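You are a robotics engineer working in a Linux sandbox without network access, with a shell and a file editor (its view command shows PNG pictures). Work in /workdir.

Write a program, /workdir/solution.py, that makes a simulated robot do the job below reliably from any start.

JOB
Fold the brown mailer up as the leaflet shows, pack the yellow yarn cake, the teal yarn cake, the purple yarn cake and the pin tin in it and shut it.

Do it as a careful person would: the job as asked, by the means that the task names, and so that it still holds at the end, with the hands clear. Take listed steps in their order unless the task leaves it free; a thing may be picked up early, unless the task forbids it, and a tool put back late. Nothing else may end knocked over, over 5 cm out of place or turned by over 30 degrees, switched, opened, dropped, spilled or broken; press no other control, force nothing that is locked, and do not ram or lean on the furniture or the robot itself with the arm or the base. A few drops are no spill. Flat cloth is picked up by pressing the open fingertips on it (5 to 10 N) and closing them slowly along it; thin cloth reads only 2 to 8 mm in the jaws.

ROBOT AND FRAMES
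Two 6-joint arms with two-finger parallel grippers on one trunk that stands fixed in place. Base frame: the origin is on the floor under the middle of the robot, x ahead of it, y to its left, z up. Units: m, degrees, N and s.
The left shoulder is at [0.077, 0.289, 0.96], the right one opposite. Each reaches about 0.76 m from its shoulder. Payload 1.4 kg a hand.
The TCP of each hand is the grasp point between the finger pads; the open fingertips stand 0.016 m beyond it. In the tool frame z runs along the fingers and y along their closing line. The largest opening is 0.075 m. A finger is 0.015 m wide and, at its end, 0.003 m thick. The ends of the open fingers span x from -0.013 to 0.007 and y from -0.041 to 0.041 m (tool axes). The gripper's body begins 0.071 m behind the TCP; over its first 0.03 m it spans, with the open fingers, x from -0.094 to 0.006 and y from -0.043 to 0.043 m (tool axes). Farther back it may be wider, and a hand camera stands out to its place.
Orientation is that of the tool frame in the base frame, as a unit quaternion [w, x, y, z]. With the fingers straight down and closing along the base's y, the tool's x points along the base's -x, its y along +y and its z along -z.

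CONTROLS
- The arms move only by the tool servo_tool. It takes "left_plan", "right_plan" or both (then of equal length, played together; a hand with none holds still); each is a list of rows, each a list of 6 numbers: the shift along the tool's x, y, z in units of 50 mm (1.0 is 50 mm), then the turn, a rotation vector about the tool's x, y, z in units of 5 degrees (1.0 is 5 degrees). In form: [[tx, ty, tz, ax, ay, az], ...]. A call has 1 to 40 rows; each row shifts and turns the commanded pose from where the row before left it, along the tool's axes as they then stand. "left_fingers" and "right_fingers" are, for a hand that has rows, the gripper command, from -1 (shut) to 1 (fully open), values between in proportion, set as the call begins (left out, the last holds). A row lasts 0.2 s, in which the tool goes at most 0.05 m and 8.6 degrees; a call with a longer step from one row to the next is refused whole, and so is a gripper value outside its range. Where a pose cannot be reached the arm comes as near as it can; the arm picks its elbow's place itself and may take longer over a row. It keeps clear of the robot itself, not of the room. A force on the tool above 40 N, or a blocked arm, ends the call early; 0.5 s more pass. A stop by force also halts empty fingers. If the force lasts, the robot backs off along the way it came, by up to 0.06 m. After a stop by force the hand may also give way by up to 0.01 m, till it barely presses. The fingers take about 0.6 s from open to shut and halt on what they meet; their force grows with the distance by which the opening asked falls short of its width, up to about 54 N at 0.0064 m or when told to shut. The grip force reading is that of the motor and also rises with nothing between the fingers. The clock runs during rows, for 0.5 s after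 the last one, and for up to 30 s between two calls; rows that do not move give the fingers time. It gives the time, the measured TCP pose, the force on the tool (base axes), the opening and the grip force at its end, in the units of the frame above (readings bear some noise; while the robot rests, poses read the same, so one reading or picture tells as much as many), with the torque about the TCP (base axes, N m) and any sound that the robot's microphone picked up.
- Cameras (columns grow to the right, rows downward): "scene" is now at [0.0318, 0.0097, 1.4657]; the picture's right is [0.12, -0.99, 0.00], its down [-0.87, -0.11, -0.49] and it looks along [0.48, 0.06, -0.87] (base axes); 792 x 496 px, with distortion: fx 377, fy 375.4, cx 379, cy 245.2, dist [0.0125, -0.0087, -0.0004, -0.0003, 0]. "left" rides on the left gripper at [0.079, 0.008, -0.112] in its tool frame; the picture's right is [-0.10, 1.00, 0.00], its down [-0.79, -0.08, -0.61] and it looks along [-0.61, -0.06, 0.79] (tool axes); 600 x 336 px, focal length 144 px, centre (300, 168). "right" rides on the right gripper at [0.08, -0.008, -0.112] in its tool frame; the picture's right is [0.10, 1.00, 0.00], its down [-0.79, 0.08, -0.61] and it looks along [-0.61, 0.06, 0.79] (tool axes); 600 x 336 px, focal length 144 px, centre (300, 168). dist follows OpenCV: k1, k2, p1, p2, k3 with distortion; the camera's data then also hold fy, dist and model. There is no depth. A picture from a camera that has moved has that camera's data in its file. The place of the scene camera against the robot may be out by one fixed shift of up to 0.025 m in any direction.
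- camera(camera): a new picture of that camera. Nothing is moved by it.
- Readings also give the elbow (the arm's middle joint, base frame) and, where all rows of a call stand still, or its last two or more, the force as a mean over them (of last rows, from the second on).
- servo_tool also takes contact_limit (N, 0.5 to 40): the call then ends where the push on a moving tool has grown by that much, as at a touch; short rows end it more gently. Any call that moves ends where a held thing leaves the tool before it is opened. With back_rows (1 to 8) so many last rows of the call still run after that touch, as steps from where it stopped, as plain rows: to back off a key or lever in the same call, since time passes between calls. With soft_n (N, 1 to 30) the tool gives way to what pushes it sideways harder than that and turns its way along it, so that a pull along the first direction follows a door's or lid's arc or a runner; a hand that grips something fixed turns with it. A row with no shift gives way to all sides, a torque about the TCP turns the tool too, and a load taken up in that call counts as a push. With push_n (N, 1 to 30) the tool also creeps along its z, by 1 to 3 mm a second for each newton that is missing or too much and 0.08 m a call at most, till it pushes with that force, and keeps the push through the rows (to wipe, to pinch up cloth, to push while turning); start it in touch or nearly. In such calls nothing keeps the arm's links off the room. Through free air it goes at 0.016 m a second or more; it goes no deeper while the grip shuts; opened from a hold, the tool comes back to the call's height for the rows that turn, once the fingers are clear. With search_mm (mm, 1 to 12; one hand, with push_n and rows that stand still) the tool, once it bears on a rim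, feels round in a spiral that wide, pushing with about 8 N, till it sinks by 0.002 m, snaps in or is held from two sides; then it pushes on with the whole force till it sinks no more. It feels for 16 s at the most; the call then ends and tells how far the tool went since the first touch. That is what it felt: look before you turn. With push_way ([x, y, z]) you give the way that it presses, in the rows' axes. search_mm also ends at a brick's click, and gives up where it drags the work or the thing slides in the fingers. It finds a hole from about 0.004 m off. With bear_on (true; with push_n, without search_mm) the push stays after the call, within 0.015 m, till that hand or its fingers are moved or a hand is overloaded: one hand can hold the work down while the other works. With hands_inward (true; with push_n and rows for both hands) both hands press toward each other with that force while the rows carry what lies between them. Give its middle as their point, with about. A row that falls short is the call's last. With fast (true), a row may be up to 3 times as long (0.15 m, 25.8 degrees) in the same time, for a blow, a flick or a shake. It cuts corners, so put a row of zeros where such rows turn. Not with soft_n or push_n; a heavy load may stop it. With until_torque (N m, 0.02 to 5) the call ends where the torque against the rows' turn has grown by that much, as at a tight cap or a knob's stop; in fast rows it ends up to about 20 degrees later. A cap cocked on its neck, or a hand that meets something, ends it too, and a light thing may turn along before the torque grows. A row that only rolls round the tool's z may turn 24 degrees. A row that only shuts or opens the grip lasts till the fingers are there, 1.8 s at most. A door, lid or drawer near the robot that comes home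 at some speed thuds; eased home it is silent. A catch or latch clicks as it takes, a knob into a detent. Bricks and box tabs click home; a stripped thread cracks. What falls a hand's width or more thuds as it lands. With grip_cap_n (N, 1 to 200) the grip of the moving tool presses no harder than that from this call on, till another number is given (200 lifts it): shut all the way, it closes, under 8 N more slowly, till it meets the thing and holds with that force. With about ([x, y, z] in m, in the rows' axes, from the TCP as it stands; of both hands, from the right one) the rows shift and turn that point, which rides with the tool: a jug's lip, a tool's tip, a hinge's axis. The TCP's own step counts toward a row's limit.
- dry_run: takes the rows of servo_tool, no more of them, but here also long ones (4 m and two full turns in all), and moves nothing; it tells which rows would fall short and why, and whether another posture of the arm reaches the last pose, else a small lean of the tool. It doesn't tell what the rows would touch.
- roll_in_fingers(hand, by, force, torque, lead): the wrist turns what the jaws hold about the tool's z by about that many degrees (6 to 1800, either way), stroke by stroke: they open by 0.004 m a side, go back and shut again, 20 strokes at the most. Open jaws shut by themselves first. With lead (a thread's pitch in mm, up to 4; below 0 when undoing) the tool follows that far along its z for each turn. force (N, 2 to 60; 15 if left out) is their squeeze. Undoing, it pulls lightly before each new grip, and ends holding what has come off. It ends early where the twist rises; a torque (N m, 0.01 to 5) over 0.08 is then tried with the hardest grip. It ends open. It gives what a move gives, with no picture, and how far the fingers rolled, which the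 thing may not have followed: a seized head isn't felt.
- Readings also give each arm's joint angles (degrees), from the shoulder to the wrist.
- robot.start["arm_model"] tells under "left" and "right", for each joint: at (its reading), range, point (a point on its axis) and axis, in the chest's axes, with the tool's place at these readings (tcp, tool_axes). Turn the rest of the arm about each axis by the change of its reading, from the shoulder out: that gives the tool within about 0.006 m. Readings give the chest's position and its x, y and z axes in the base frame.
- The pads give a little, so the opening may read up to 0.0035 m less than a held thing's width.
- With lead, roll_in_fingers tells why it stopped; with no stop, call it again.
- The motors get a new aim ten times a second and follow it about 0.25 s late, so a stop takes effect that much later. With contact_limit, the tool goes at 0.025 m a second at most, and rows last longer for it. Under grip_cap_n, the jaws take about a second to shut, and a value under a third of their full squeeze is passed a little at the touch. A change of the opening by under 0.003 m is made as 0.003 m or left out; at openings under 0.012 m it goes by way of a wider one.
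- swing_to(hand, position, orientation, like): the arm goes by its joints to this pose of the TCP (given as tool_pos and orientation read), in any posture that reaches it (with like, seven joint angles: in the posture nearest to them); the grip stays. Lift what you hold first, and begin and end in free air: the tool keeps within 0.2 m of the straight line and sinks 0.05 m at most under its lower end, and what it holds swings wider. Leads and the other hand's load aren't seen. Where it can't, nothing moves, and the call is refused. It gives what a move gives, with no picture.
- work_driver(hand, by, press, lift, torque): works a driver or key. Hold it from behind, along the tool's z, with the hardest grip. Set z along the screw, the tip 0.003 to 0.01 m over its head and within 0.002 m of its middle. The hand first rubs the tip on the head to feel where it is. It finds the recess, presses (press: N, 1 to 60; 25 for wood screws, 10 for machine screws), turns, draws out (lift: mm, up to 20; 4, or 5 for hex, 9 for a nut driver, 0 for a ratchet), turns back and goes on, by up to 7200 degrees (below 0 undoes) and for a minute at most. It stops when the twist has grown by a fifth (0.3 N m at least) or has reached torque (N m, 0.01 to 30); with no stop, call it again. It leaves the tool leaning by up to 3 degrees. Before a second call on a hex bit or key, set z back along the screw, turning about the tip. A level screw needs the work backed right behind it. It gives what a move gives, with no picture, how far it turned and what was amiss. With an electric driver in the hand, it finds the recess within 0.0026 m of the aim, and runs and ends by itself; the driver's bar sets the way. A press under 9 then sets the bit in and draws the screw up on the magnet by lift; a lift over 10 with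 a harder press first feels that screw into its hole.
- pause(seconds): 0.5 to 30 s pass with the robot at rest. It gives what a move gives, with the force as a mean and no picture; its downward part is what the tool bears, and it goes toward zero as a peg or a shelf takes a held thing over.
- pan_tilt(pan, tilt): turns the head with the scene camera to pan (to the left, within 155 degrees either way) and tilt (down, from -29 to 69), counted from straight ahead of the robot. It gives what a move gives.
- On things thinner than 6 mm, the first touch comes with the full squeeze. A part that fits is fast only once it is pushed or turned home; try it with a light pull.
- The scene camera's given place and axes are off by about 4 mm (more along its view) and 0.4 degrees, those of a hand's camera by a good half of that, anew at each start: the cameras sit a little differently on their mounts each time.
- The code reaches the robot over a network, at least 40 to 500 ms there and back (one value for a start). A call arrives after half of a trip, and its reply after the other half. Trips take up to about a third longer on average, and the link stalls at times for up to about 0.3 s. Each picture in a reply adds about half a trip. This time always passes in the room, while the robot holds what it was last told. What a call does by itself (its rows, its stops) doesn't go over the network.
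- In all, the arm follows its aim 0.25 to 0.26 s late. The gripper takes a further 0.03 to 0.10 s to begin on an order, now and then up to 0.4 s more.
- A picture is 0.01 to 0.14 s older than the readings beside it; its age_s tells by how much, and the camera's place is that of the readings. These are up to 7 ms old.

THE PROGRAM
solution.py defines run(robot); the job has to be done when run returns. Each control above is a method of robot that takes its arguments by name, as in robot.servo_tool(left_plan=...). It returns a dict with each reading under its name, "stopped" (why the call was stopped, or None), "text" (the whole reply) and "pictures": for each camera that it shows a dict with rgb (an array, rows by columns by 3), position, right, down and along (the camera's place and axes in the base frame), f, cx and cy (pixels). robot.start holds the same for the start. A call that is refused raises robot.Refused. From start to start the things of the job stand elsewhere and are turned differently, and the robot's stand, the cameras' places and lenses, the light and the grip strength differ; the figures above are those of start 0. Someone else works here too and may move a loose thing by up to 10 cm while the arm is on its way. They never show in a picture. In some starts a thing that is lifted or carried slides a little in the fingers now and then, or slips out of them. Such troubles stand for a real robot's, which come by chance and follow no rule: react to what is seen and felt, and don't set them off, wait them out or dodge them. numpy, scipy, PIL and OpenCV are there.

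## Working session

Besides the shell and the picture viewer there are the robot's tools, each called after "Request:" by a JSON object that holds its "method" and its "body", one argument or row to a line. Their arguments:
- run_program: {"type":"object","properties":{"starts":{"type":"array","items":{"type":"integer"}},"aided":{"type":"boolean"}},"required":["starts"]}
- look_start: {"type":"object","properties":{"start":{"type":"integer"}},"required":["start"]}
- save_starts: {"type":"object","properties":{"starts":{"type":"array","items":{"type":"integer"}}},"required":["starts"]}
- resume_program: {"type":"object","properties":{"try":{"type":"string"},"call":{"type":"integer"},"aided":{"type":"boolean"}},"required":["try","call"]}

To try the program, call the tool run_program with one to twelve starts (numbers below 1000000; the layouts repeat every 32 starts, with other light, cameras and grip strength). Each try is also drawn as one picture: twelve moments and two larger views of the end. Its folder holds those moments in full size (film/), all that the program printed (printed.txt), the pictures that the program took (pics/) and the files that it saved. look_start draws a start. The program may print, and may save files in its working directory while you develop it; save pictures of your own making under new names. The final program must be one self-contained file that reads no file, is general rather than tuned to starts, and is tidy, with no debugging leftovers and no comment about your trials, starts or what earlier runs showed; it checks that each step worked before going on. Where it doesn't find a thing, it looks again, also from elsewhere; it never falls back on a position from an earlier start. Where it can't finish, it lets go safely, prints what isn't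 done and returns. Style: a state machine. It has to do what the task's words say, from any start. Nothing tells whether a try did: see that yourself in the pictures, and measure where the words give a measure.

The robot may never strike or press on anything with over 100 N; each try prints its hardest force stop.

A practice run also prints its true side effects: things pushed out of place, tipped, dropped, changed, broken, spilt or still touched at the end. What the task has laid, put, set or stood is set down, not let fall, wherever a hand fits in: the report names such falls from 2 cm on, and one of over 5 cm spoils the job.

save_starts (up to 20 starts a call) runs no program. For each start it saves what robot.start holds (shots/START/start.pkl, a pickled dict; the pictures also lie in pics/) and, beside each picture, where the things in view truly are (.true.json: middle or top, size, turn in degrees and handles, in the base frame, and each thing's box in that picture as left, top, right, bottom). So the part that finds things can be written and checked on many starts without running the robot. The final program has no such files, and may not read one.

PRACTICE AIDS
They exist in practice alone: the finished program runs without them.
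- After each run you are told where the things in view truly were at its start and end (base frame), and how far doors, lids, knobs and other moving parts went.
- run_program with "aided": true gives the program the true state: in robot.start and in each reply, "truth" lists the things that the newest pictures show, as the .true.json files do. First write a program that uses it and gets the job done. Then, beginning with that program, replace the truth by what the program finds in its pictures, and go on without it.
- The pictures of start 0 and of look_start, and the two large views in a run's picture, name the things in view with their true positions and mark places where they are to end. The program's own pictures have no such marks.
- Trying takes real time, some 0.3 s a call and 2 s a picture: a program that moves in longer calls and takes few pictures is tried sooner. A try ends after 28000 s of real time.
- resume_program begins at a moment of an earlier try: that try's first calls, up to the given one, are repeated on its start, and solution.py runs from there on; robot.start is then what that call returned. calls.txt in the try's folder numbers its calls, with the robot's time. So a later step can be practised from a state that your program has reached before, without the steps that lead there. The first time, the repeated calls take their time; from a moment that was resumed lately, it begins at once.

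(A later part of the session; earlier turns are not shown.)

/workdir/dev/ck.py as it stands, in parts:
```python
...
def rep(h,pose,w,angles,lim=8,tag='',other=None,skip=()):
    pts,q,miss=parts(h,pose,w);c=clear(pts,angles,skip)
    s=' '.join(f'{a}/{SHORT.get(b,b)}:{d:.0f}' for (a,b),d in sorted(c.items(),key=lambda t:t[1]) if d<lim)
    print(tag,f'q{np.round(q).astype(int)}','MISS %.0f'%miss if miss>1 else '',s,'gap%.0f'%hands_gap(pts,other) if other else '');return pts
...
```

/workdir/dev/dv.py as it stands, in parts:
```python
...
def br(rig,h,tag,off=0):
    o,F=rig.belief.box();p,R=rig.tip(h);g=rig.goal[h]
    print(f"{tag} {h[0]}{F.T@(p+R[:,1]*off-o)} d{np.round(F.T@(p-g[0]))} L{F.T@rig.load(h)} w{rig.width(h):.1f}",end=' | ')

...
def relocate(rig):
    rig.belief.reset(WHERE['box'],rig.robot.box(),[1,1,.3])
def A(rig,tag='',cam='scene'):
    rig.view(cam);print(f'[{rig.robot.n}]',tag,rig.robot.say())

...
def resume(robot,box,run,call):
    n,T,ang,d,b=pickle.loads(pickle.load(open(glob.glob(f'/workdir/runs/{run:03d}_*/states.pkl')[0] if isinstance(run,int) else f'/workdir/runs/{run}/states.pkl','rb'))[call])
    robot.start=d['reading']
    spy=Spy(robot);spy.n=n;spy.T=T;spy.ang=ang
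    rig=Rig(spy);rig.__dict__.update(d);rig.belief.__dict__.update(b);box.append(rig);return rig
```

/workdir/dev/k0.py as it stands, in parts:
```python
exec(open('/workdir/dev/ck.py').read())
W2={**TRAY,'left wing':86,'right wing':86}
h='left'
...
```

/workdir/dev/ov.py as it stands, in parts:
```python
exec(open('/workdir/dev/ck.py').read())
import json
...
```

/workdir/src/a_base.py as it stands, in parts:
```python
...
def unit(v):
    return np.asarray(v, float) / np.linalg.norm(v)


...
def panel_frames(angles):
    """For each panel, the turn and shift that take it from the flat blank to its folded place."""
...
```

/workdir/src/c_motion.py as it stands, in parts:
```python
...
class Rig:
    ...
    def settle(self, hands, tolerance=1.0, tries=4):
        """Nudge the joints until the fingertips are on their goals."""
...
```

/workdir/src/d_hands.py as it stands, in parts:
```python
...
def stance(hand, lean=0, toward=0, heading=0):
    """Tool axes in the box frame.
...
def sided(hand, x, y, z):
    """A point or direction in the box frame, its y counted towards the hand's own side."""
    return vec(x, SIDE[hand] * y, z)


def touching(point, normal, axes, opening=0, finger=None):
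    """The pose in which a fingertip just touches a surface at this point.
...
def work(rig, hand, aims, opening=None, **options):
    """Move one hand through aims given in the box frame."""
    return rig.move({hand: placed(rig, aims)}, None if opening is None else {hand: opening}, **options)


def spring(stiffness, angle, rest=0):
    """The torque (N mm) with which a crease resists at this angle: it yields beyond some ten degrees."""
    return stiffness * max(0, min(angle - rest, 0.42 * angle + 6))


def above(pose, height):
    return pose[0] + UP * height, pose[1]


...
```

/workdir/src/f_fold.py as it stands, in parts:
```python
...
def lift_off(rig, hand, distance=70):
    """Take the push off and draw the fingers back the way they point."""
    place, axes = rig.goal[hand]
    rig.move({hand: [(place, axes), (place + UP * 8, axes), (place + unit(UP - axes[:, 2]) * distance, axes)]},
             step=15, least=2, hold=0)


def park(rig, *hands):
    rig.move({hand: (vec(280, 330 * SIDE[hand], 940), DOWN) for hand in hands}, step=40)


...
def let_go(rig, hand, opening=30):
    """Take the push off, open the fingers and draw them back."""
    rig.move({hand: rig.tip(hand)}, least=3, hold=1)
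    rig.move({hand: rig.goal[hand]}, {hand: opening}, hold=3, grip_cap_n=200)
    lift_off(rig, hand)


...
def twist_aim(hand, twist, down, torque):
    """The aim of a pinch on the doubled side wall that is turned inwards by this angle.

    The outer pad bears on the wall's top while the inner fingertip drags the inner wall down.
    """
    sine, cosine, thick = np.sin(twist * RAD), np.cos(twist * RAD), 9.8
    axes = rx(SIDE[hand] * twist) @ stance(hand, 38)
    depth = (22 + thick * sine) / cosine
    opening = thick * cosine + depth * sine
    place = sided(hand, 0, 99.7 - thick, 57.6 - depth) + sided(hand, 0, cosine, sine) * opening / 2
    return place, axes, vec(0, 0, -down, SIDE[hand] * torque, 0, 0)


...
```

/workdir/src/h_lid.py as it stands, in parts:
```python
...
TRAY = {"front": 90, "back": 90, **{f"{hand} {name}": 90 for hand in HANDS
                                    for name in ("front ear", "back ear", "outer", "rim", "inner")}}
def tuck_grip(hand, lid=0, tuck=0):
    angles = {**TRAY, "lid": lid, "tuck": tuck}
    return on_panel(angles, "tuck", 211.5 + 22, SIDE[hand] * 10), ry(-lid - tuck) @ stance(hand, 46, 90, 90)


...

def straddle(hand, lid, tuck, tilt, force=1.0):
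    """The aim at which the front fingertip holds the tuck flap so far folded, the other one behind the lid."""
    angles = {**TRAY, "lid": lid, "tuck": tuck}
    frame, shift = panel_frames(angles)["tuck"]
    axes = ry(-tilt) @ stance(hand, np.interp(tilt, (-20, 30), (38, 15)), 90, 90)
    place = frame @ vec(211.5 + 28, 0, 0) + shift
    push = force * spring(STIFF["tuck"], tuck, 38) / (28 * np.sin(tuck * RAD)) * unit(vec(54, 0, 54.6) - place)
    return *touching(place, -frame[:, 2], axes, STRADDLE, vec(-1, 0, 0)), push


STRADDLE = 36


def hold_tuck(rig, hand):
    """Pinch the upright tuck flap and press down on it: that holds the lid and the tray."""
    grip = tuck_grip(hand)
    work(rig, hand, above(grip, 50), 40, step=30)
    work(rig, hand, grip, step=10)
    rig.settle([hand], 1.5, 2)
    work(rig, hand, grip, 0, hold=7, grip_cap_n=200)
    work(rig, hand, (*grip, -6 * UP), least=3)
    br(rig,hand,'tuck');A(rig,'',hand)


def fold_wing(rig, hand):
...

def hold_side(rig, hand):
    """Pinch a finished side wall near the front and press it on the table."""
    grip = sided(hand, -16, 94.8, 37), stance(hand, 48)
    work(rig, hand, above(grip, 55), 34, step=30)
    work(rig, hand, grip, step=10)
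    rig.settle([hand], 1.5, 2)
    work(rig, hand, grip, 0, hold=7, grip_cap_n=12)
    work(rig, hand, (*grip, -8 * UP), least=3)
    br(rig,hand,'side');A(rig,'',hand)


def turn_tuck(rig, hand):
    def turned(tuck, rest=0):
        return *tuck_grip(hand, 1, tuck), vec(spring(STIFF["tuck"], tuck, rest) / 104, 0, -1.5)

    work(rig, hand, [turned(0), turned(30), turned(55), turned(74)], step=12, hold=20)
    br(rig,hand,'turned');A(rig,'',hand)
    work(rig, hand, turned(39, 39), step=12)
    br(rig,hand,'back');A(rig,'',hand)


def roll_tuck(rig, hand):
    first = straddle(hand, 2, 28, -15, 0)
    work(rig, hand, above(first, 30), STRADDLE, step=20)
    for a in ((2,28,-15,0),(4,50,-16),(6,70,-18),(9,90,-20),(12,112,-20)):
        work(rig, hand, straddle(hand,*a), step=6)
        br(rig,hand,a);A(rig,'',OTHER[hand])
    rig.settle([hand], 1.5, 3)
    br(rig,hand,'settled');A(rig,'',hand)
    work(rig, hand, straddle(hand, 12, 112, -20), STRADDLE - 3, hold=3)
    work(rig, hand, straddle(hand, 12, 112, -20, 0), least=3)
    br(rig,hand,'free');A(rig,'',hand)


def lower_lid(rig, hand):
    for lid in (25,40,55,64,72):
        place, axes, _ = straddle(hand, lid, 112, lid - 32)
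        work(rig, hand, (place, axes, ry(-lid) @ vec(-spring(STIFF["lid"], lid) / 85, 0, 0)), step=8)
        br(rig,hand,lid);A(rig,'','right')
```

View /workdir/dev/m.png

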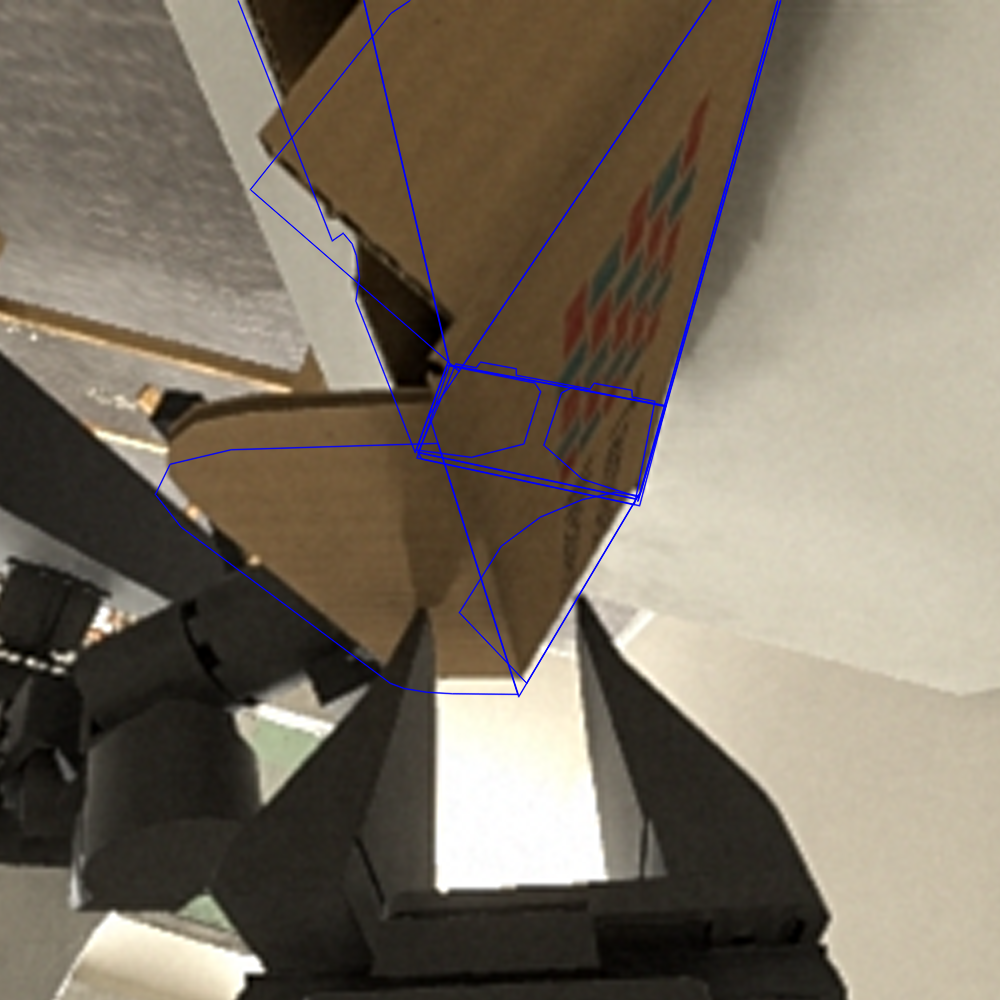

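```bash
cd /workdir; cat >> src/h_lid.py <<'E'


def lid_aim(hand, lid, tilt, force, opening=STRADDLE):
    """The aim at which the rear fingertip presses the lid down."""
    frame, shift = panel_frames({**TRAY, "lid": lid})["lid"]
    axes = ry(-tilt) @ stance(hand, 15, 90, 90)
    return *touching(frame @ vec(107 + 80, 0, 0) + shift, -frame[:, 2], axes, opening, vec(1, 0, 0)), force * frame[:, 2]


def press_lid(rig, hand):
    for a in ((72,25,1),(74,5,1),(80,0,1.5),(86,0,2),(90,0,3),(92,0,8)):
        work(rig, hand, lid_aim(hand, *a), STRADDLE, step=8)
        br(rig,hand,a);A(rig,'','right')
    rig.robot.pause(seconds=10)
    work(rig, hand, lid_aim(hand, 90, 0, 0), least=3)
    lift_off(rig, hand)
    A(rig,'','right')
E
cat > solution.py <<'E'
exec(open('/workdir/dev/dv.py').read())
@dev
def run(robot,box):
    rig=resume(robot,box,80,557);relocate(rig)
    press_lid(rig,'left')
    park(rig,*HANDS);A(rig);rig.robot.pause(seconds=20);A(rig)
E
```

```text
(no output)
```

Request:
{"method": "resume_program", "body": {
  "try": "080_start12",
  "call": 557,
  "aided": true
}}

```text
start 12: the program ran to its end; ended at 1264 s after 20 calls; force stops 0; side effects: none; picture: runs/081_start12/film.png
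truly, at the start (base frame, m): brown mailer middle [0.384, -0.015, 0.721], turned -78.0 degrees; yellow yarn cake middle [0.503, -0.303, 0.734], turned 29.0 degrees; brown mailer inside top [0.388, -0.015, 0.723], turned -78.0 degrees; teal yarn cake middle [0.309, -0.266, 0.734], turned -35.0 degrees; purple yarn cake middle [0.41, 0.251, 0.734], turned -152.0 degrees; pin tin middle [0.492, 0.182, 0.73], turned 15.0 degrees; brown mailer right front ear middle [0.33, -0.147, 0.721], turned to -0.0 degrees (shut 90.0, open 0.0); brown mailer right wall top middle [0.415, -0.167, 0.721], turned to 0.0 degrees (shut 90.0, open 0.0); brown mailer right inner wall middle [0.421, -0.196, 0.721], turned to 0.0 degrees (shut 90.0, open 0.0); brown mailer right outer wall middle [0.409, -0.138, 0.721], turned to -0.0 degrees (shut 90.0, open 0.0); brown mailer right back ear middle [0.485, -0.116, 0.721], turned to 0.0 degrees (shut 90.0, open 0.0); brown mailer front wall middle [0.305, -0.031, 0.721], turned to 0.0 degrees (shut 90.0, open 0.0); brown mailer back wall middle [0.463, 0.001, 0.721], turned to -0.0 degrees (shut 90.0, open 0.0); brown mailer right lid wing middle [0.562, -0.087, 0.721], turned to 0.0 degrees (shut 90.0, open 0.0); brown mailer lid middle [0.54, 0.016, 0.721], turned to -0.0 degrees (shut 90.0, open 0.0); brown mailer left front ear middle [0.283, 0.085, 0.721], turned to -0.0 degrees (shut 90.0, open 0.0)
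truly, at the end (base frame, m): brown mailer middle [0.4, -0.017, 0.721], turned -85.0 degrees; teal yarn cake middle [0.407, -0.075, 0.737], turned -7.0 degrees; brown mailer right wall top middle [0.409, -0.112, 0.774], turned to 91.1 degrees (shut 90.0, open 0.0); brown mailer right outer wall middle [0.409, -0.115, 0.748], turned to 89.5 degrees (shut 90.0, open 0.0); brown mailer left wall top middle [0.391, 0.078, 0.775], turned to 77.6 degrees (shut 90.0, open 0.0); brown mailer right lid wing middle [0.408, -0.104, 0.753], turned to 88.8 degrees (shut 90.0, open 0.0); brown mailer right inner wall middle [0.408, -0.108, 0.748], turned to 88.1 degrees (shut 90.0, open 0.0); brown mailer left outer wall middle [0.391, 0.081, 0.748], turned to 89.6 degrees (shut 90.0, open 0.0); brown mailer left inner wall middle [0.391, 0.074, 0.75], turned to 101.4 degrees (shut 90.0, open 0.0); brown mailer left lid wing middle [0.392, 0.068, 0.753], turned to 94.4 degrees (shut 90.0, open 0.0); brown mailer front wall middle [0.346, -0.022, 0.748], turned to 89.1 degrees (shut 90.0, open 0.0); brown mailer tuck flap middle [0.349, -0.022, 0.747], turned to 88.4 degrees (shut 90.0, open 0.0); brown mailer lid middle [0.4, -0.017, 0.772], turned to 91.1 degrees (shut 90.0, open 0.0); brown mailer back wall middle [0.453, -0.012, 0.748], turned to 91.4 degrees (shut 90.0, open 0.0); leaflet middle [0.704, 0.352, 0.853], turned -81.0 degrees
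truly, parts that move: brown mailer right front ear turns from 90 (shut) to 0 (open) degrees: -0 at the start, -0 to 89.8 on the way, 89.5 at the end; brown mailer right wall top turns from 90 (shut) to 0 (open) degrees: 0 at the start, 0 to 92.4 on the way, 91.1 at the end; brown mailer right inner wall turns from 90 (shut) to 0 (open) degrees: 0 at the start, 0 to 99.1 on the way, 88.1 at the end; brown mailer right outer wall turns from 90 (shut) to 0 (open) degrees: -0 at the start, -0 to 90.4 on the way, 89.5 at the end; brown mailer right back ear turns from 90 (shut) to 0 (open) degrees: 0 at the start, 0 to 0 on the way, 0 at the end; brown mailer front wall turns from 90 (shut) to 0 (open) degrees: 0 at the start, 0 to 89.7 on the way, 89.1 at the end; brown mailer back wall turns from 90 (shut) to 0 (open) degrees: -0 at the start, -0 to 91.5 on the way, 91.4 at the end; brown mailer right lid wing turns from 90 (shut) to 0 (open) degrees: 0 at the start, 0 to 88.8 on the way, 88.8 at the end
(72, 25, 1) l[-33.5  -4.5  75.7] d[ 5. -4.  1.] L[-1.2  0.4 -1.4] w36.4 | [559]  box[401. -18.   5.] z1 t0 front:90 back:91 lid:68 tuck:103 Lr:78 Li:101 Lw:94 Rr:91 Ri:88 Rw:88
(74, 5, 1) l[-34.8  -4.4  80.7] d[ 7. -4.  2.] L[-1.   0.2 -2.2] w36.4 | [561]  box[400. -18.   5.] z1 t0 front:90 back:91 lid:68 tuck:103 Lr:78 Li:101 Lw:94 Rr:91 Ri:88 Rw:88
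(80, 0, 1.5) l[-38.1  -3.9  71.7] d[ 6. -4. -0.] L[-0.9  0.  -2.4] w36.4 | [563]  box[400. -18.   5.] z1 t0 front:90 back:91 lid:76 tuck:100 Lr:78 Li:101 Lw:94 Rr:91 Ri:88 Rw:88
(86, 0, 2) l[-40.6  -4.3  62. ] d[ 4. -4. -1.] L[-0.6  0.2 -2.9] w36.4 | [565]  box[400. -18.   5.] z1 t0 front:90 back:91 lid:83 tuck:96 Lr:78 Li:101 Lw:94 Rr:91 Ri:88 Rw:89
(90, 0, 3) l[-41.1  -4.2  55.7] d[ 4. -4. -2.] L[-0.7  0.5 -3. ] w36.4 | [567]  box[400. -18.   5.] z1 t0 front:89 back:91 lid:88 tuck:92 Lr:78 Li:101 Lw:94 Rr:91 Ri:88 Rw:89
(92, 0, 8) l[-41.7  -2.4  50.4] d[ 4. -2. -5.] L[-0.6  0.7 -6.5] w36.4 | [569]  box[400. -17.   5.] z1 t0 front:89 back:91 lid:91 tuck:88 Lr:78 Li:101 Lw:94 Rr:91 Ri:88 Rw:89
[573]  box[400. -17.   5.] z1 t0 front:89 lid:91 tuck:88 Lr:78 Li:101 Lw:94 Ro:90 Rr:91 Ri:88 Rw:89
[575]  box[400. -17.   5.] z1 t0 front:89 back:91 lid:91 tuck:88 Lo:90 Lr:78 Li:101 Lw:94 Ro:90 Rr:91 Ri:88 Rw:89
[577]  box[400. -17.   5.] z1 t0 front:89 back:91 lid:91 tuck:88 Lo:90 Lr:78 Li:101 Lw:94 Ro:90 Rr:91 Ri:88 Rw:89
END call 577
```

```bash
cd /workdir; python3 dev/mont.py 81 1 2.5 250,120,550,380 scene:-1:
```

```text
/workdir/runs/081_start12 (750, 650) 1
```

View /workdir/dev/m.png

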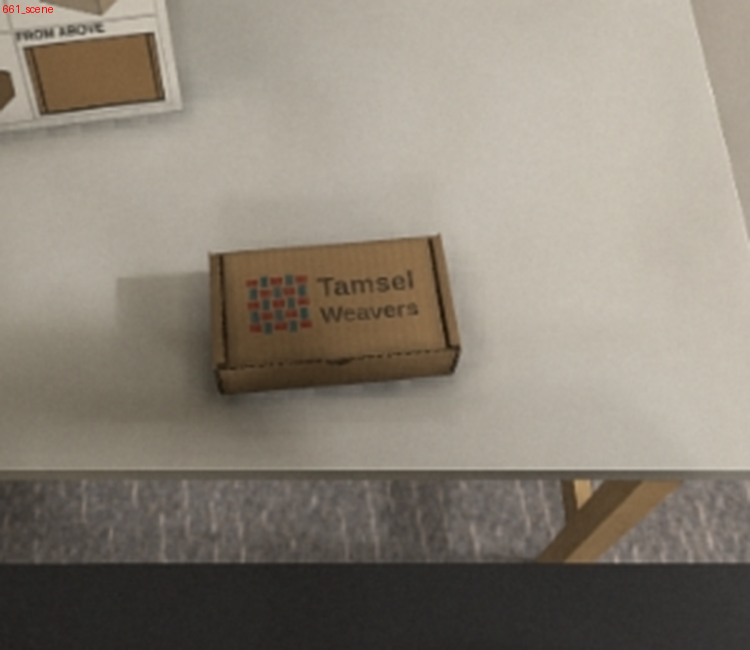

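```bash
cd /workdir; python3 - <<'E'
import re
s=open('src/h_lid.py').read()
a=s.index('def roll_tuck');b=s.index('def lid_aim')
s=s[:a]+'''def roll_tuck(rig, hand):
    first = straddle(hand, 2, 28, -15, 0)
    work(rig, hand, above(first, 30), STRADDLE, step=20)
    work(rig, hand, first, step=8)
    rig.settle([hand], 1.5, 2)
    for a in ((4,50,-16),(6,70,-18),(9,90,-20),(12,112,-20)):
        work(rig, hand, straddle(hand,*a), step=6)
        br(rig,hand,a);A(rig,'',OTHER[hand])


def lower_lid(rig, hand):
    for lid in (25,40,55,64,72):
        place, axes, _ = straddle(hand, lid, 112, lid - 32)
        work(rig, hand, (place, axes, ry(-lid) @ vec(-spring(STIFF["lid"], lid) / 85, 0, 0)), step=8)
        br(rig,hand,lid);A(rig,'','right')


'''+s[b:]
open('src/h_lid.py','w').write(s)
E
cat > solution.py <<'E'
exec(open('/workdir/dev/dv.py').read())
@dev
def run(robot,box):
    rig=resume(robot,box,77,499);relocate(rig)
    fold_wing(rig,'right');A(rig,'','right')
    hold_side(rig,'right')
    turn_tuck(rig,'left');let_go(rig,'left',STRADDLE)
    let_go(rig,'right')
    work(rig,'right',(vec(-60,-190,160),stance('right',15,90,0)),step=30);A(rig,'','right');relocate(rig)
    roll_tuck(rig,'left')
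    lower_lid(rig,'left')
E
```

```text
(no output)
```

Request:
{"method": "resume_program", "body": {
  "try": "077_start12",
  "call": 499,
  "aided": true
}}

```text
start 12: the program ran to its end; ended at 1196 s after 49 calls; force stops 0; side effects: yarn box flap is still touched; picture: runs/082_start12/film.png
truly, at the start (base frame, m): brown mailer middle [0.384, -0.015, 0.721], turned -78.0 degrees; yellow yarn cake middle [0.503, -0.303, 0.734], turned 29.0 degrees; brown mailer inside top [0.388, -0.015, 0.723], turned -78.0 degrees; teal yarn cake middle [0.309, -0.266, 0.734], turned -35.0 degrees; purple yarn cake middle [0.41, 0.251, 0.734], turned -152.0 degrees; pin tin middle [0.492, 0.182, 0.73], turned 15.0 degrees; brown mailer right front ear middle [0.33, -0.147, 0.721], turned to -0.0 degrees (shut 90.0, open 0.0); brown mailer right wall top middle [0.415, -0.167, 0.721], turned to 0.0 degrees (shut 90.0, open 0.0); brown mailer right inner wall middle [0.421, -0.196, 0.721], turned to 0.0 degrees (shut 90.0, open 0.0); brown mailer right outer wall middle [0.409, -0.138, 0.721], turned to -0.0 degrees (shut 90.0, open 0.0); brown mailer right back ear middle [0.485, -0.116, 0.721], turned to 0.0 degrees (shut 90.0, open 0.0); brown mailer front wall middle [0.305, -0.031, 0.721], turned to 0.0 degrees (shut 90.0, open 0.0); brown mailer back wall middle [0.463, 0.001, 0.721], turned to -0.0 degrees (shut 90.0, open 0.0); brown mailer right lid wing middle [0.562, -0.087, 0.721], turned to 0.0 degrees (shut 90.0, open 0.0); brown mailer lid middle [0.54, 0.016, 0.721], turned to -0.0 degrees (shut 90.0, open 0.0); brown mailer left front ear middle [0.283, 0.085, 0.721], turned to -0.0 degrees (shut 90.0, open 0.0)
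truly, at the end (base frame, m): brown mailer middle [0.409, -0.017, 0.721], turned -84.0 degrees; teal yarn cake middle [0.416, -0.075, 0.737], turned -6.0 degrees; purple yarn cake middle [0.4, 0.003, 0.737], turned -166.0 degrees; pin tin middle [0.421, 0.043, 0.733], turned 1.0 degrees; brown mailer tuck flap middle [0.34, -0.024, 0.766], turned to 46.3 degrees (shut 90.0, open 0.0); brown mailer front wall middle [0.355, -0.023, 0.748], turned to 89.7 degrees (shut 90.0, open 0.0); brown mailer lid middle [0.409, -0.017, 0.778], turned to 84.5 degrees (shut 90.0, open 0.0); brown mailer left lid wing middle [0.398, 0.068, 0.759], turned to 94.4 degrees (shut 90.0, open 0.0); brown mailer left wall top middle [0.399, 0.078, 0.775], turned to 77.7 degrees (shut 90.0, open 0.0); brown mailer left inner wall middle [0.399, 0.074, 0.75], turned to 101.4 degrees (shut 90.0, open 0.0); brown mailer right lid wing middle [0.416, -0.104, 0.759], turned to 88.6 degrees (shut 90.0, open 0.0); brown mailer right wall top middle [0.419, -0.112, 0.775], turned to 79.9 degrees (shut 90.0, open 0.0); brown mailer left outer wall middle [0.398, 0.081, 0.748], turned to 89.6 degrees (shut 90.0, open 0.0); brown mailer back wall middle [0.462, -0.011, 0.748], turned to 91.4 degrees (shut 90.0, open 0.0); brown mailer right inner wall middle [0.418, -0.108, 0.75], turned to 99.2 degrees (shut 90.0, open 0.0); brown mailer right outer wall middle [0.419, -0.115, 0.748], turned to 89.6 degrees (shut 90.0, open 0.0)
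truly, parts that move: brown mailer right front ear turns from 90 (shut) to 0 (open) degrees: -0 at the start, -0 to 89.8 on the way, 89.5 at the end; brown mailer right wall top turns from 90 (shut) to 0 (open) degrees: 0 at the start, 0 to 81.4 on the way, 79.9 at the end; brown mailer right inner wall turns from 90 (shut) to 0 (open) degrees: 0 at the start, 0 to 99.2 on the way, 99.2 at the end; brown mailer right outer wall turns from 90 (shut) to 0 (open) degrees: -0 at the start, -0 to 90.3 on the way, 89.6 at the end; brown mailer right back ear turns from 90 (shut) to 0 (open) degrees: 0 at the start, 0 to 89.8 on the way, 89.5 at the end; brown mailer front wall turns from 90 (shut) to 0 (open) degrees: 0 at the start, 0 to 89.7 on the way, 89.7 at the end; brown mailer back wall turns from 90 (shut) to 0 (open) degrees: -0 at the start, -0 to 91.4 on the way, 91.4 at the end; brown mailer right lid wing turns from 90 (shut) to 0 (open) degrees: 0 at the start, 0 to 157.8 on the way, 88.6 at the end
. -16.   5.] z2 t0 front:90 back:90 lid:1 tuck:-1 Lw:94 Ro:90 Rr:81 Ri:98 Rfe:90 Rw:152
wing r[ 32.8 -57.2 117.9] d[1. 1. 0.] L[1.2 0.4 0.4] w0.0 | [506]  box[397. -16.   5.] z2 t0 front:90 back:90 lid:1 tuck:-1 Lw:94 Ro:90 Rr:81 Ri:98 Rfe:90 Rw:151
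[509]  box[397. -16.   5.] z1 t0 back:90 lid:1 tuck:-1 Lr:78 Li:101 Lw:94 Ro:90 Rr:81 Ri:98 Rw:88
side r[-17.6 -95.4  35. ] d[-2. -1. -2.] L[-1.2 -0.1 -6.6] w9.1 | [514]  box[397. -16.   5.] z1 t0 front:90 back:90 lid:1 tuck:-1 Lw:94 Ro:90 Rr:81 Ri:99 Rfe:90 Rw:88
turned l[ 31.3  12.9 163. ] d[ 0.  3. -2.] L[ 1.2 -0.5 -2.1] w2.1 | [516]  box[398. -16.   5.] z1 t0 front:90 back:89 lid:2 tuck:74 Lw:94 Ro:90 Rr:81 Ri:99 Rfe:90 Rw:88
back l[ 41.8  10.7 175.3] d[ 4.  1. -1.] L[-3.4  2.4  1.2] w2.1 | [518]  box[398. -16.   5.] z2 t0 front:90 tuck:41 Lw:94 Ro:90 Rr:81 Ri:99 Rfe:90 Rbe:90 Rw:88
[526]  box[398. -15.   5.] z1 t0 tuck:40 Lr:78 Li:101 Lw:94 Ro:90 Rr:80 Ri:99 Rbe:90 Rw:88
(4, 50, -16) l[ 49.7   2.2 169.7] d[ 4.  2. -5.] L[-0.4  0.  -0.6] w36.0 | [532]  box[396. -16.   5.] z1 t0 back:91 lid:5 tuck:43 Lo:90 Lr:78 Li:101 Lw:94 Ro:90 Rr:80 Rw:88
(6, 70, -18) l[ 39.4   1.9 163.6] d[ 4.  2. -1.] L[ 0.3 -0.  -1.9] w36.0 | [534]  box[396. -16.   5.] z1 t0 front:90 back:91 lid:9 tuck:49 Lo:90 Lr:78 Li:101 Lw:94 Rr:80 Rw:88
(9, 90, -20) l[ 24.6   3.  152.5] d[-3.  3.  0.] L[ 1.9 -1.2 -5.1] w36.4 | [536]  box[396. -16.   5.] z1 t0 front:90 back:91 lid:17 tuck:58 Lo:90 Lr:78 Li:101 Lw:94 Rr:80 Rw:88
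(12, 112, -20) l[ 10.9   4.5 138.8] d[-14.   4.   0.] L[ 4.1 -1.4 -6.9] w36.7 | [538]  box[396. -16.   5.] z1 t0 front:90 back:91 lid:26 tuck:72 Lo:90 Lr:78 Li:101 Lw:94 Rr:80 Rw:88
25 l[ -7.4   1.5 135.3] d[-14.   1.   6.] L[ 1.7 -1.3 -4. ] w36.0 | [540]  box[396. -16.   5.] z1 t0 front:90 back:91 lid:37 tuck:55 Lo:90 Lr:78 Li:101 Lw:94 Rr:80 Rw:88
40 l[-22.5  -1.5 113. ] d[-12.  -1.  -2.] L[ 1.4  0.1 -1.1] w36.0 | [542]  box[403. -18.   6.] z1 t0 front:90 back:91 lid:55 tuck:50 Lo:90 Lr:78 Li:101 Lw:94 Rr:80 Rw:88
55 l[-33.8  -1.4  92.7] d[-10.  -1.  -3.] L[ 1.9 -0.1 -2.1] w36.0 | [544]  box[404. -18.   6.] z1 t0 front:90 back:91 lid:68 tuck:49 Lo:90 Lr:78 Li:101 Lw:94 Rr:80 Rw:88
64 l[-37.3  -1.2  75. ] d[-8. -1. -8.] L[ 0.5  0.7 -0.1] w36.0 | [546]  box[407. -17.   6.] z1 t0 front:90 back:91 lid:78 tuck:47 Lo:90 Lr:78 Li:101 Lw:94 Rr:80 Rw:88
72 l[-39.1  -1.   63.8] d[-7. -1. -7.] L[ 1.   0.1 -0.4] w36.0 | [548]  box[409. -17.   6.] z1 t0 front:90 back:91 lid:84 tuck:46 Lo:90 Lr:78 Li:101 Lw:94 Rr:80 Rw:89
END call 548
```

```bash
cd /workdir; python3 - <<'E'
s=open('src/h_lid.py').read()
a=s.index('def straddle');b=s.index('def hold_tuck')
s=s[:a]+'''STRADDLE = 36


def straddle(hand, lid, tuck, tilt, opening=STRADDLE, share=1.0):
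    """The aim at which the front fingertip holds the tuck flap so far folded, the other one behind the lid."""
    frame, shift = panel_frames({**TRAY, "lid": lid, "tuck": tuck})["tuck"]
    axes = ry(-tilt) @ stance(hand, np.interp(tilt, (-20, 30), (38, 15)), 90, 90)
    corner = frame @ vec(211.5 + 33, 0, 0) + shift
    place = corner + 6.5 * axes[:, 0] * np.sign(axes[2, 0]) + ry(-tilt)[:, 0] * (opening / 2 + 1.5 * (tuck < 90 + tilt - lid))
    push = spring(STIFF["tuck"], tuck, 42) / (33 * np.sin(tuck * RAD)) * unit(vec(54, 0, 54.6) - corner)
    return place, axes, share * push + ry(-lid) @ vec(-spring(STIFF["lid"], lid) / 95, 0, 0)


'''+s[b:]
a=s.index('def hold_side');b=s.index('def turn_tuck')
s=s[:a]+'''def rim_pose(hand, x):
    return touching(sided(hand, x, 95, 56.5), UP, stance(hand, 35, 60, 0))


def press_rim(rig, hand, x):
    """Press a finished side wall on the table with the shut fingertips."""
    pose = rim_pose(hand, x)
    work(rig, hand, above(pose, 40), 0, step=30)
    work(rig, hand, above(pose, 4), step=10)
    rig.settle([hand], 1, 3)
    work(rig, hand, [pose, (*pose, -11 * UP)], least=3)
    br(rig,hand,'rim');A(rig,'',hand)


'''+s[b:]
a=s.index('def roll_tuck');b=s.index('def lid_aim')
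s=s[:a]+'''def roll_tuck(rig, hand):
    first = straddle(hand, 0, 30, -15, 46)
    work(rig, hand, above(first, 30), 46, step=20)
    work(rig, hand, first, step=8)
    rig.settle([hand], 1, 3)
    for a in ((2,42,-15),(4,55,-16),(6,70,-17),(8,90,-18),(11,116,-20)):
        work(rig, hand, straddle(hand,*a,46), step=6)
        br(rig,hand,a);A(rig,'',OTHER[hand])
    rig.settle([hand], 1.5, 2)
    br(rig,hand,'settled');A(rig,'',hand)
    work(rig, hand, straddle(hand, 11, 118, -20), STRADDLE, hold=3)
    br(rig,hand,'shut');A(rig,'',hand)
    work(rig, hand, straddle(hand, 11, 118, -20, share=0), least=3)
    br(rig,hand,'free');A(rig,'',hand)


def lower_lid(rig, hand):
    for lid in (25,40,55,64,70):
        work(rig, hand, straddle(hand, lid, 118, lid - 31, share=0), step=8)
        br(rig,hand,lid);A(rig,'',hand)


'''+s[b:]
open('src/h_lid.py','w').write(s)
E
cat > /tmp/a.py <<'E'
exec(open('/workdir/dev/ck.py').read())
ORIGIN=vec(398,-18,720)
W={**TRAY,'left wing':90,'right wing':90}
for lid,t in((0,0),(8,90),(40,118),(62,118),(72,118)):
    o=rep('right',rim_pose('right',-42),0,{**W,'lid':lid,'tuck':t},12,f'rim {lid}')
for t in(0,30,55,74): rep('left',tuck_grip('left',1,t),3,{**W,'tuck':t},8,f'turn{t}',o)
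for a in((0,30,-15,46),(4,55,-16,46),(8,90,-18,46),(11,118,-20,46),(11,118,-20,36),(40,118,9,36),(55,118,24,36),(70,118,39,36)):
    s=straddle('left',*a);print(s[0],s[2],end=' ');rep('left',s[:2],a[3],{**W,'lid':a[0],'tuck':a[1]},8,'',o)
E
python3 /tmp/a.py
```

```text
rim 0 q[ 18  20 136  -4  67  24]  tip/Rr:1 tip/Ro:2 tip/Ri:3 tip/Rfe:5 tip/front:6 
rim 8 q[ 18  20 136  -4  67  24]  tip/Rr:1 tip/Ro:2 tip/Ri:3 tip/Rfe:5 tip/front:6 
rim 40 q[ 18  20 136  -4  67  24]  tip/Rr:1 tip/Ro:2 tip/Ri:3 tip/Rfe:5 tip/front:6 fing/Rw:11 tip/Rw:11 
rim 62 q[ 18  20 136  -4  67  24]  tip/Rr:1 tip/Ro:2 tip/Ri:3 tip/Rw:4 tip/Rfe:5 tip/front:6 fing/Rw:10 
rim 72 q[ 18  20 136  -4  67  24]  tip/Rr:1 tip/Ro:2 tip/Ri:3 tip/Rw:4 tip/Rfe:5 tip/front:6 fing/Rw:10 tip/tuck:10 tip/lid:11 
turn0 q[ 28  32  85  36  51 -53]  tip/tuck:0 fing/tuck:0 gap106
turn30 q[ 35  16 120  -5  67 -58]  tip/tuck:0 fing/tuck:0 gap103
turn55 q[ 41  18 140 -44  80 -68]  tip/tuck:0 fing/tuck:0 gap102
turn74 q[ 44  32 146 -78  87 -80]  tip/tuck:0 fing/tuck:0 gap88
[ 63.4  -5.3 185.7] [0. 0. 0.]  q[ 29  60  30  80  52 -52] MISS 41 tip/tuck:0 fing/tuck:6 gap92
[ 43.8  -5.2 174. ] [ 0.2  0.  -1.2]  q[ 30  55  44  74  52 -52]  tip/tuck:0 gap88
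[ 29.7  -5.2 151.5] [ 1.2  0.  -3.2]  q[ 31  52  55  66  50 -51]  tip/tuck:0 tip/lid:7 gap85
[ 30.5  -5.1 133.4] [ 2.1  0.  -4.4]  q[ 30  54  56  65  48 -51]  tip/tuck:0 fing/tuck:7 gap84
[ 25.8  -5.1 135.1] [ 2.1  0.  -4.4]  q[ 30  53  58  63  48 -51]  tip/lid:0 tip/tuck:0 fing/lid:6 fing/tuck:7 gap84
[ -9.6  -5.9 110. ] [ 3.7  0.  -3. ]  q[ 44  31  97  28  78 -46]  tip/lid:0 tip/tuck:0 fing/lid:7 fing/tuck:8 gap55
[-21.5  -6.2  91. ] [ 4.3  0.  -2.1]  q[ 52  29 109  13  97 -43]  tip/lid:0 tip/tuck:0 fing/lid:7 fing/tuck:8 gap29
[-28.2  -6.3  70. ] [ 4.6  0.  -1.1]  q[ 59  32 119  -7 113 -44]  tip/lid:0 tip/tuck:0 fing/lid:8 gap16
```

```bash
cd /workdir; sed -i 's/stance(hand, np.interp(tilt, (-20, 30), (38, 15)), 90, 90)/stance(hand, 38, 90, 90)/; s/axes = ry(-tilt) @ stance(hand, 15, 90, 90)/axes = ry(-tilt) @ stance(hand, 38, 90, 90)/' src/h_lid.py
cat > /tmp/a.py <<'E'
exec(open('/workdir/dev/ck.py').read())
W={**TRAY,'left wing':90,'right wing':90}
for ORIGIN in (vec(398,-18,720),vec(412,-40,720)):
  o=rep('right',rim_pose('right',-42),0,{**W},0,f'rim')
  for a in((0,22,6,46),(0,33,3,46),(2,42,0,46),(4,55,-5,46),(8,90,-15,46),(11,118,-20,46),(11,118,-20,36),(40,118,9,36),(55,118,24,36),(70,118,39,36)):
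    s=straddle('left',*a);print(s[0],s[2],end=' ');rep('left',s[:2],a[3],{**W,'lid':a[0],'tuck':a[1]},8,'',o)
  for a in ((72,25,1),(74,5,1),(90,0,3)):
    s=lid_aim('left',*a);print(s[0],s[2],end=' ');rep('left',s[:2],36,{**W,'lid':a[0],'tuck':180-a[0]},8,'',o)
E
python3 /tmp/a.py
```

```text
rim q[ 18  20 136  -4  67  24]   
[ 67.   -5.1 196.7] [0. 0. 0.]  q[ 32  36  73  44  62 -53]  tip/tuck:0 fing/tuck:0 gap93
[ 61.5  -5.1 192.8] [0. 0. 0.]  q[ 32  37  71  47  60 -52]  tip/tuck:0 fing/tuck:2 gap91
[ 53.   -5.1 187.7] [-0.1  0.  -0. ]  q[ 32  38  71  49  59 -51]  tip/tuck:0 fing/tuck:6 gap90
[ 44.   -5.1 178.9] [ 0.2  0.  -1.2]  q[ 32  41  68  53  56 -51]  tip/tuck:0 gap88
[ 29.8  -5.1 152.8] [ 1.2  0.  -3.2]  q[ 31  48  62  60  51 -50]  tip/tuck:0 tip/lid:8 gap85
[ 30.5  -5.1 133.4] [ 2.1  0.  -4.4]  q[ 30  54  56  65  48 -51]  tip/tuck:0 fing/tuck:7 gap84
[ 25.8  -5.1 135.1] [ 2.1  0.  -4.4]  q[ 30  53  58  63  48 -51]  tip/lid:0 tip/tuck:0 fing/lid:6 fing/tuck:7 gap84
[ -9.8  -5.1 111.3] [ 3.7  0.  -3. ]  q[ 39  26 110  12  66 -47]  tip/lid:0 tip/tuck:0 fing/lid:6 fing/tuck:7 gap79
[-22.3  -5.1  92.8] [ 4.3  0.  -2.1]  q[ 45  23 127 -12  78 -49]  tip/lid:0 tip/tuck:0 fing/lid:6 fing/tuck:7 gap71
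[-29.6  -5.1  71.8] [ 4.6  0.  -1.1]  q[ 51  28 139 -39  90 -53]  tip/lid:0 tip/tuck:0 fing/lid:6 fing/tuck:7 gap62
[-38.1  -0.   76.2] [-0.3  0.  -1. ]  q[ 47  23 132 -19  80 -48]  tip/lid:0 tip/tuck:6 gap71
[-40.7  -0.   80.4] [-0.3  0.  -1. ]  q[ 40  27 116   7  65 -45]  tip/lid:0 gap73
[-45.5  -0.   60. ] [-0.  0. -3.]  q[ 39  31 114   8  62 -44]  tip/lid:0 gap65
rim q[ 13  22 133  -1  65  19]   
[ 67.   -5.1 196.7] [0. 0. 0.]  q[ 34  42  63  47  62 -51]  tip/tuck:0 fing/tuck:0 gap93
[ 61.5  -5.1 192.8] [0. 0. 0.]  q[ 33  43  61  50  61 -51]  tip/tuck:0 fing/tuck:2 gap91
[ 53.   -5.1 187.7] [-0.1  0.  -0. ]  q[ 33  44  60  52  59 -50]  tip/tuck:0 fing/tuck:6 gap90
[ 44.   -5.1 178.9] [ 0.2  0.  -1.2]  q[ 33  47  57  56  56 -49]  tip/tuck:0 gap88
[ 29.8  -5.1 152.8] [ 1.2  0.  -3.2]  q[ 32  55  49  64  51 -49]  tip/tuck:0 tip/lid:8 gap85
[ 30.5  -5.1 133.4] [ 2.1  0.  -4.4]  q[ 31  63  40  71  48 -49]  tip/tuck:0 fing/tuck:7 gap84
[ 25.8  -5.1 135.1] [ 2.1  0.  -4.4]  q[ 32  61  43  69  48 -49]  tip/lid:0 tip/tuck:0 fing/lid:6 fing/tuck:7 gap84
[ -9.8  -5.1 111.3] [ 3.7  0.  -3. ]  q[ 40  31 103  14  67 -46]  tip/lid:0 tip/tuck:0 fing/lid:6 fing/tuck:7 gap79
[-22.3  -5.1  92.8] [ 4.3  0.  -2.1]  q[ 46  27 120 -10  78 -48]  tip/lid:0 tip/tuck:0 fing/lid:6 fing/tuck:7 gap71
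[-29.6  -5.1  71.8] [ 4.6  0.  -1.1]  q[ 51  31 132 -35  90 -53]  tip/lid:0 tip/tuck:0 fing/lid:6 fing/tuck:7 gap62
[-38.1  -0.   76.2] [-0.3  0.  -1. ]  q[ 47  27 126 -16  80 -47]  tip/lid:0 tip/tuck:6 gap71
[-40.7  -0.   80.4] [-0.3  0.  -1. ]  q[ 42  31 109   9  65 -43]  tip/lid:0 gap73
[-45.5  -0.   60. ] [-0.  0. -3.]  q[ 41  36 107  10  62 -43]  tip/lid:0 gap65
```

```bash
cd /workdir; python3 - <<'E'
s=open('src/h_lid.py').read()
s=s.replace(" * (opening / 2 + 1.5 * (tuck < 90 + tilt - lid))"," * opening / 2")
s=s.replace("first = straddle(hand, 0, 30, -15, 46)","first = straddle(hand, 0, 28, 0, 46)")
s=s.replace("((2,42,-15),(4,55,-16),(6,70,-17),(8,90,-18),(11,116,-20))","((2,42,0),(4,55,-5),(6,70,-10),(8,90,-15),(11,116,-20))")
open('src/h_lid.py','w').write(s)
E
cat > solution.py <<'E'
exec(open('/workdir/dev/dv.py').read())
@dev
def run(robot,box):
    rig=resume(robot,box,82,509);relocate(rig)
    press_rim(rig,'right',-42)
    turn_tuck(rig,'left');let_go(rig,'left',46);A(rig,'','left');relocate(rig)
    roll_tuck(rig,'left')
    lower_lid(rig,'left')
    press_lid(rig,'left')
    lift_off(rig,'right');park(rig,*HANDS);A(rig)
E
```

```text
(no output)
```

Request:
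{"method": "resume_program", "body": {
  "try": "082_start12",
  "call": 509,
  "aided": true
}}

```text
start 12: the program ran to its end; ended at 1235 s after 66 calls; force stops 0; side effects: none; picture: runs/083_start12/film.png
truly, at the start (base frame, m): brown mailer middle [0.384, -0.015, 0.721], turned -78.0 degrees; yellow yarn cake middle [0.503, -0.303, 0.734], turned 29.0 degrees; brown mailer inside top [0.388, -0.015, 0.723], turned -78.0 degrees; teal yarn cake middle [0.309, -0.266, 0.734], turned -35.0 degrees; purple yarn cake middle [0.41, 0.251, 0.734], turned -152.0 degrees; pin tin middle [0.492, 0.182, 0.73], turned 15.0 degrees; brown mailer right front ear middle [0.33, -0.147, 0.721], turned to -0.0 degrees (shut 90.0, open 0.0); brown mailer right wall top middle [0.415, -0.167, 0.721], turned to 0.0 degrees (shut 90.0, open 0.0); brown mailer right inner wall middle [0.421, -0.196, 0.721], turned to 0.0 degrees (shut 90.0, open 0.0); brown mailer right outer wall middle [0.409, -0.138, 0.721], turned to -0.0 degrees (shut 90.0, open 0.0); brown mailer right back ear middle [0.485, -0.116, 0.721], turned to 0.0 degrees (shut 90.0, open 0.0); brown mailer front wall middle [0.305, -0.031, 0.721], turned to 0.0 degrees (shut 90.0, open 0.0); brown mailer back wall middle [0.463, 0.001, 0.721], turned to -0.0 degrees (shut 90.0, open 0.0); brown mailer right lid wing middle [0.562, -0.087, 0.721], turned to 0.0 degrees (shut 90.0, open 0.0); brown mailer lid middle [0.54, 0.016, 0.721], turned to -0.0 degrees (shut 90.0, open 0.0); brown mailer left front ear middle [0.283, 0.085, 0.721], turned to -0.0 degrees (shut 90.0, open 0.0)
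truly, at the end (base frame, m): brown mailer middle [0.3, -0.016, 0.721], turned -80.0 degrees; yellow yarn cake middle [0.334, -0.029, 0.737], turned 61.0 degrees; brown mailer inside top [0.304, -0.015, 0.723], turned -80.0 degrees; teal yarn cake middle [0.321, -0.073, 0.737], turned -3.0 degrees; purple yarn cake middle [0.293, 0.004, 0.737], turned -161.0 degrees; pin tin middle [0.321, 0.048, 0.733], turned 2.0 degrees; brown mailer right lid wing middle [0.323, -0.101, 0.809], turned to 88.0 degrees (shut 90.0, open 0.0); brown mailer right wall top middle [0.317, -0.11, 0.775], turned to 81.1 degrees (shut 90.0, open 0.0); brown mailer left lid wing middle [0.293, 0.07, 0.809], turned to 94.3 degrees (shut 90.0, open 0.0); brown mailer right outer wall middle [0.317, -0.113, 0.748], turned to 89.5 degrees (shut 90.0, open 0.0); brown mailer right inner wall middle [0.316, -0.106, 0.75], turned to 98.0 degrees (shut 90.0, open 0.0); brown mailer left wall top middle [0.284, 0.078, 0.775], turned to 77.6 degrees (shut 90.0, open 0.0); brown mailer tuck flap middle [0.275, -0.02, 0.871], turned to 35.1 degrees (shut 90.0, open 0.0); brown mailer left outer wall middle [0.284, 0.081, 0.748], turned to 89.6 degrees (shut 90.0, open 0.0); brown mailer left inner wall middle [0.285, 0.074, 0.75], turned to 101.4 degrees (shut 90.0, open 0.0); brown mailer lid middle [0.324, -0.012, 0.818], turned to 31.8 degrees (shut 90.0, open 0.0)
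truly, parts that move: brown mailer right front ear turns from 90 (shut) to 0 (open) degrees: -0 at the start, -0 to 89.5 on the way, 89.5 at the end; brown mailer right wall top turns from 90 (shut) to 0 (open) degrees: 0 at the start, 0 to 81.2 on the way, 81.1 at the end; brown mailer right inner wall turns from 90 (shut) to 0 (open) degrees: 0 at the start, 0 to 98 on the way, 98 at the end; brown mailer right outer wall turns from 90 (shut) to 0 (open) degrees: -0 at the start, -0 to 89.5 on the way, 89.5 at the end; brown mailer right back ear turns from 90 (shut) to 0 (open) degrees: 0 at the start, 0 to 0 on the way, 0 at the end; brown mailer front wall turns from 90 (shut) to 0 (open) degrees: 0 at the start, 0 to 89.7 on the way, 89.7 at the end; brown mailer back wall turns from 90 (shut) to 0 (open) degrees: -0 at the start, -0 to 91.5 on the way, 91.4 at the end; brown mailer right lid wing turns from 90 (shut) to 0 (open) degrees: 0 at the start, 0 to 157.8 on the way, 88 at the end
[361. -19.   6.] z1 t0 front:90 back:91 lid:8 tuck:35 Lr:78 Lw:94 Ro:90 Rr:81 Ri:98 Rw:88
shut l[ 34.6   0.6 113.7] d[  9.   6. -21.] L[0.1 1.2 0.6] w36.4 | [544]  box[361. -19.   6.] z1 t0 front:90 back:91 lid:8 tuck:35 Lr:78 Lw:94 Ro:90 Rr:81 Ri:98 Rw:88
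free l[ 25.5  -5.6 131.4] d[-0. -0. -4.] L[-0.5  0.5  1. ] w36.4 | [546]  box[361. -19.   6.] z1 t0 front:90 back:91 lid:8 tuck:35 Lr:78 Lw:94 Ro:90 Rr:81 Ri:98 Rw:88
25 l[  4.9  -5.3 123.5] d[-2. -0. -2.] L[ 0.1 -0.4 -0.9] w36.4 | [548]  box[351. -20.   5.] z1 t0 front:90 back:91 lid:9 tuck:35 Lr:78 Lw:94 Ro:90 Rr:81 Ri:98 Rw:88
40 l[ -9.1  -6.9 112.8] d[ 1. -2.  2.] L[-0.6  0.3 -0.4] w36.0 | [550]  box[336. -22.   8.] z1 t0 front:90 back:92 lid:18 tuck:35 Lr:78 Lw:94 Ro:90 Rr:81 Ri:98 Rw:88
55 l[-20.5  -7.8  95.6] d[ 2. -3.  3.] L[-0.7  0.2 -0.3] w36.0 | [552]  box[336. -22.   8.] z1 t0 back:92 lid:38 tuck:35 Lr:78 Li:101 Lw:94 Ro:90 Rr:81 Ri:98 Rw:88
64 l[-26.   -9.2  83.1] d[ 1. -4.  3.] L[ 0.  -0.2 -1.6] w36.0 | [554]  box[336. -22.   8.] z1 t0 front:90 back:92 lid:53 tuck:35 Lr:78 Lw:94 Ro:90 Rr:81 Ri:98 Rw:88
70 l[-26.1 -11.1  79.3] d[ 4. -6.  8.] L[-0.2 -0.  -2.1] w36.0 | [556]  box[336. -22.   8.] z1 t0 front:90 back:91 lid:61 tuck:35 Lr:78 Lw:94 Ro:90 Rr:81 Ri:98 Rw:88
(72, 25, 1) l[-31.8  -4.5  80.5] d[ 6. -4.  4.] L[-2.3  1.5  0.6] w36.0 | [558]  box[322. -17.   9.] z1 t0 front:90 back:91 lid:46 tuck:35 Lr:78 Lw:94 Ro:90 Rr:81 Ri:98 Rw:88
(74, 5, 1) l[-35.4  -0.9  78.8] d[ 5. -1. -2.] L[-1.4  0.8  0.3] w36.0 | [560]  box[313. -16.  10.] z1 t0 back:91 lid:33 tuck:35 Lr:78 Li:101 Lw:94 Ro:90 Rr:81 Ri:98 Rw:88
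(80, 0, 1.5) l[-34.8  -1.3  74.6] d[ 8. -1.  1.] L[-1.4  0.2 -1.4] w36.0 | [562]  box[313. -16.  10.] z1 t0 back:91 lid:34 tuck:35 Lr:78 Li:101 Lw:94 Ro:90 Rr:81 Ri:98 Rw:88
(86, 0, 2) l[-34.9  -2.6  70.2] d[10. -3.  5.] L[-0.4 -1.9 -5.5] w36.0 | [564]  box[313. -16.  10.] z1 t0 back:91 lid:40 tuck:35 Lr:78 Li:101 Lw:94 Ro:90 Rr:81 Ri:98 Rw:88
(90, 0, 3) l[-33.   -5.   66.7] d[13. -5.  7.] L[-0.4 -1.8 -6.8] w36.0 | [566]  box[313. -16.  10.] z1 t0 back:91 lid:43 tuck:35 Lr:78 Li:101 Lw:94 Ro:90 Rr:81 Ri:98 Rw:88
(92, 0, 8) l[-33.4  -4.3  63.9] d[12. -4.  7.] L[ -0.1  -1.6 -11.5] w36.0 | [568]  box[313. -16.  10.] z1 t0 back:92 lid:46 tuck:35 Lr:78 Li:101 Lw:94 Ro:90 Rr:81 Ri:98 Rw:88
[572]  box[300. -16.  10.] z1 t0 back:91 lid:32 tuck:35 Lr:78 Li:101 Lw:94 Ro:90 Rr:81 Ri:98 Rw:88
[575]  box[300. -16.  10.] z1 t0 lid:32 tuck:35 Lo:90 Lr:78 Li:101 Lw:94 Ro:90 Rr:81 Ri:98 Rw:88
END call 575
```

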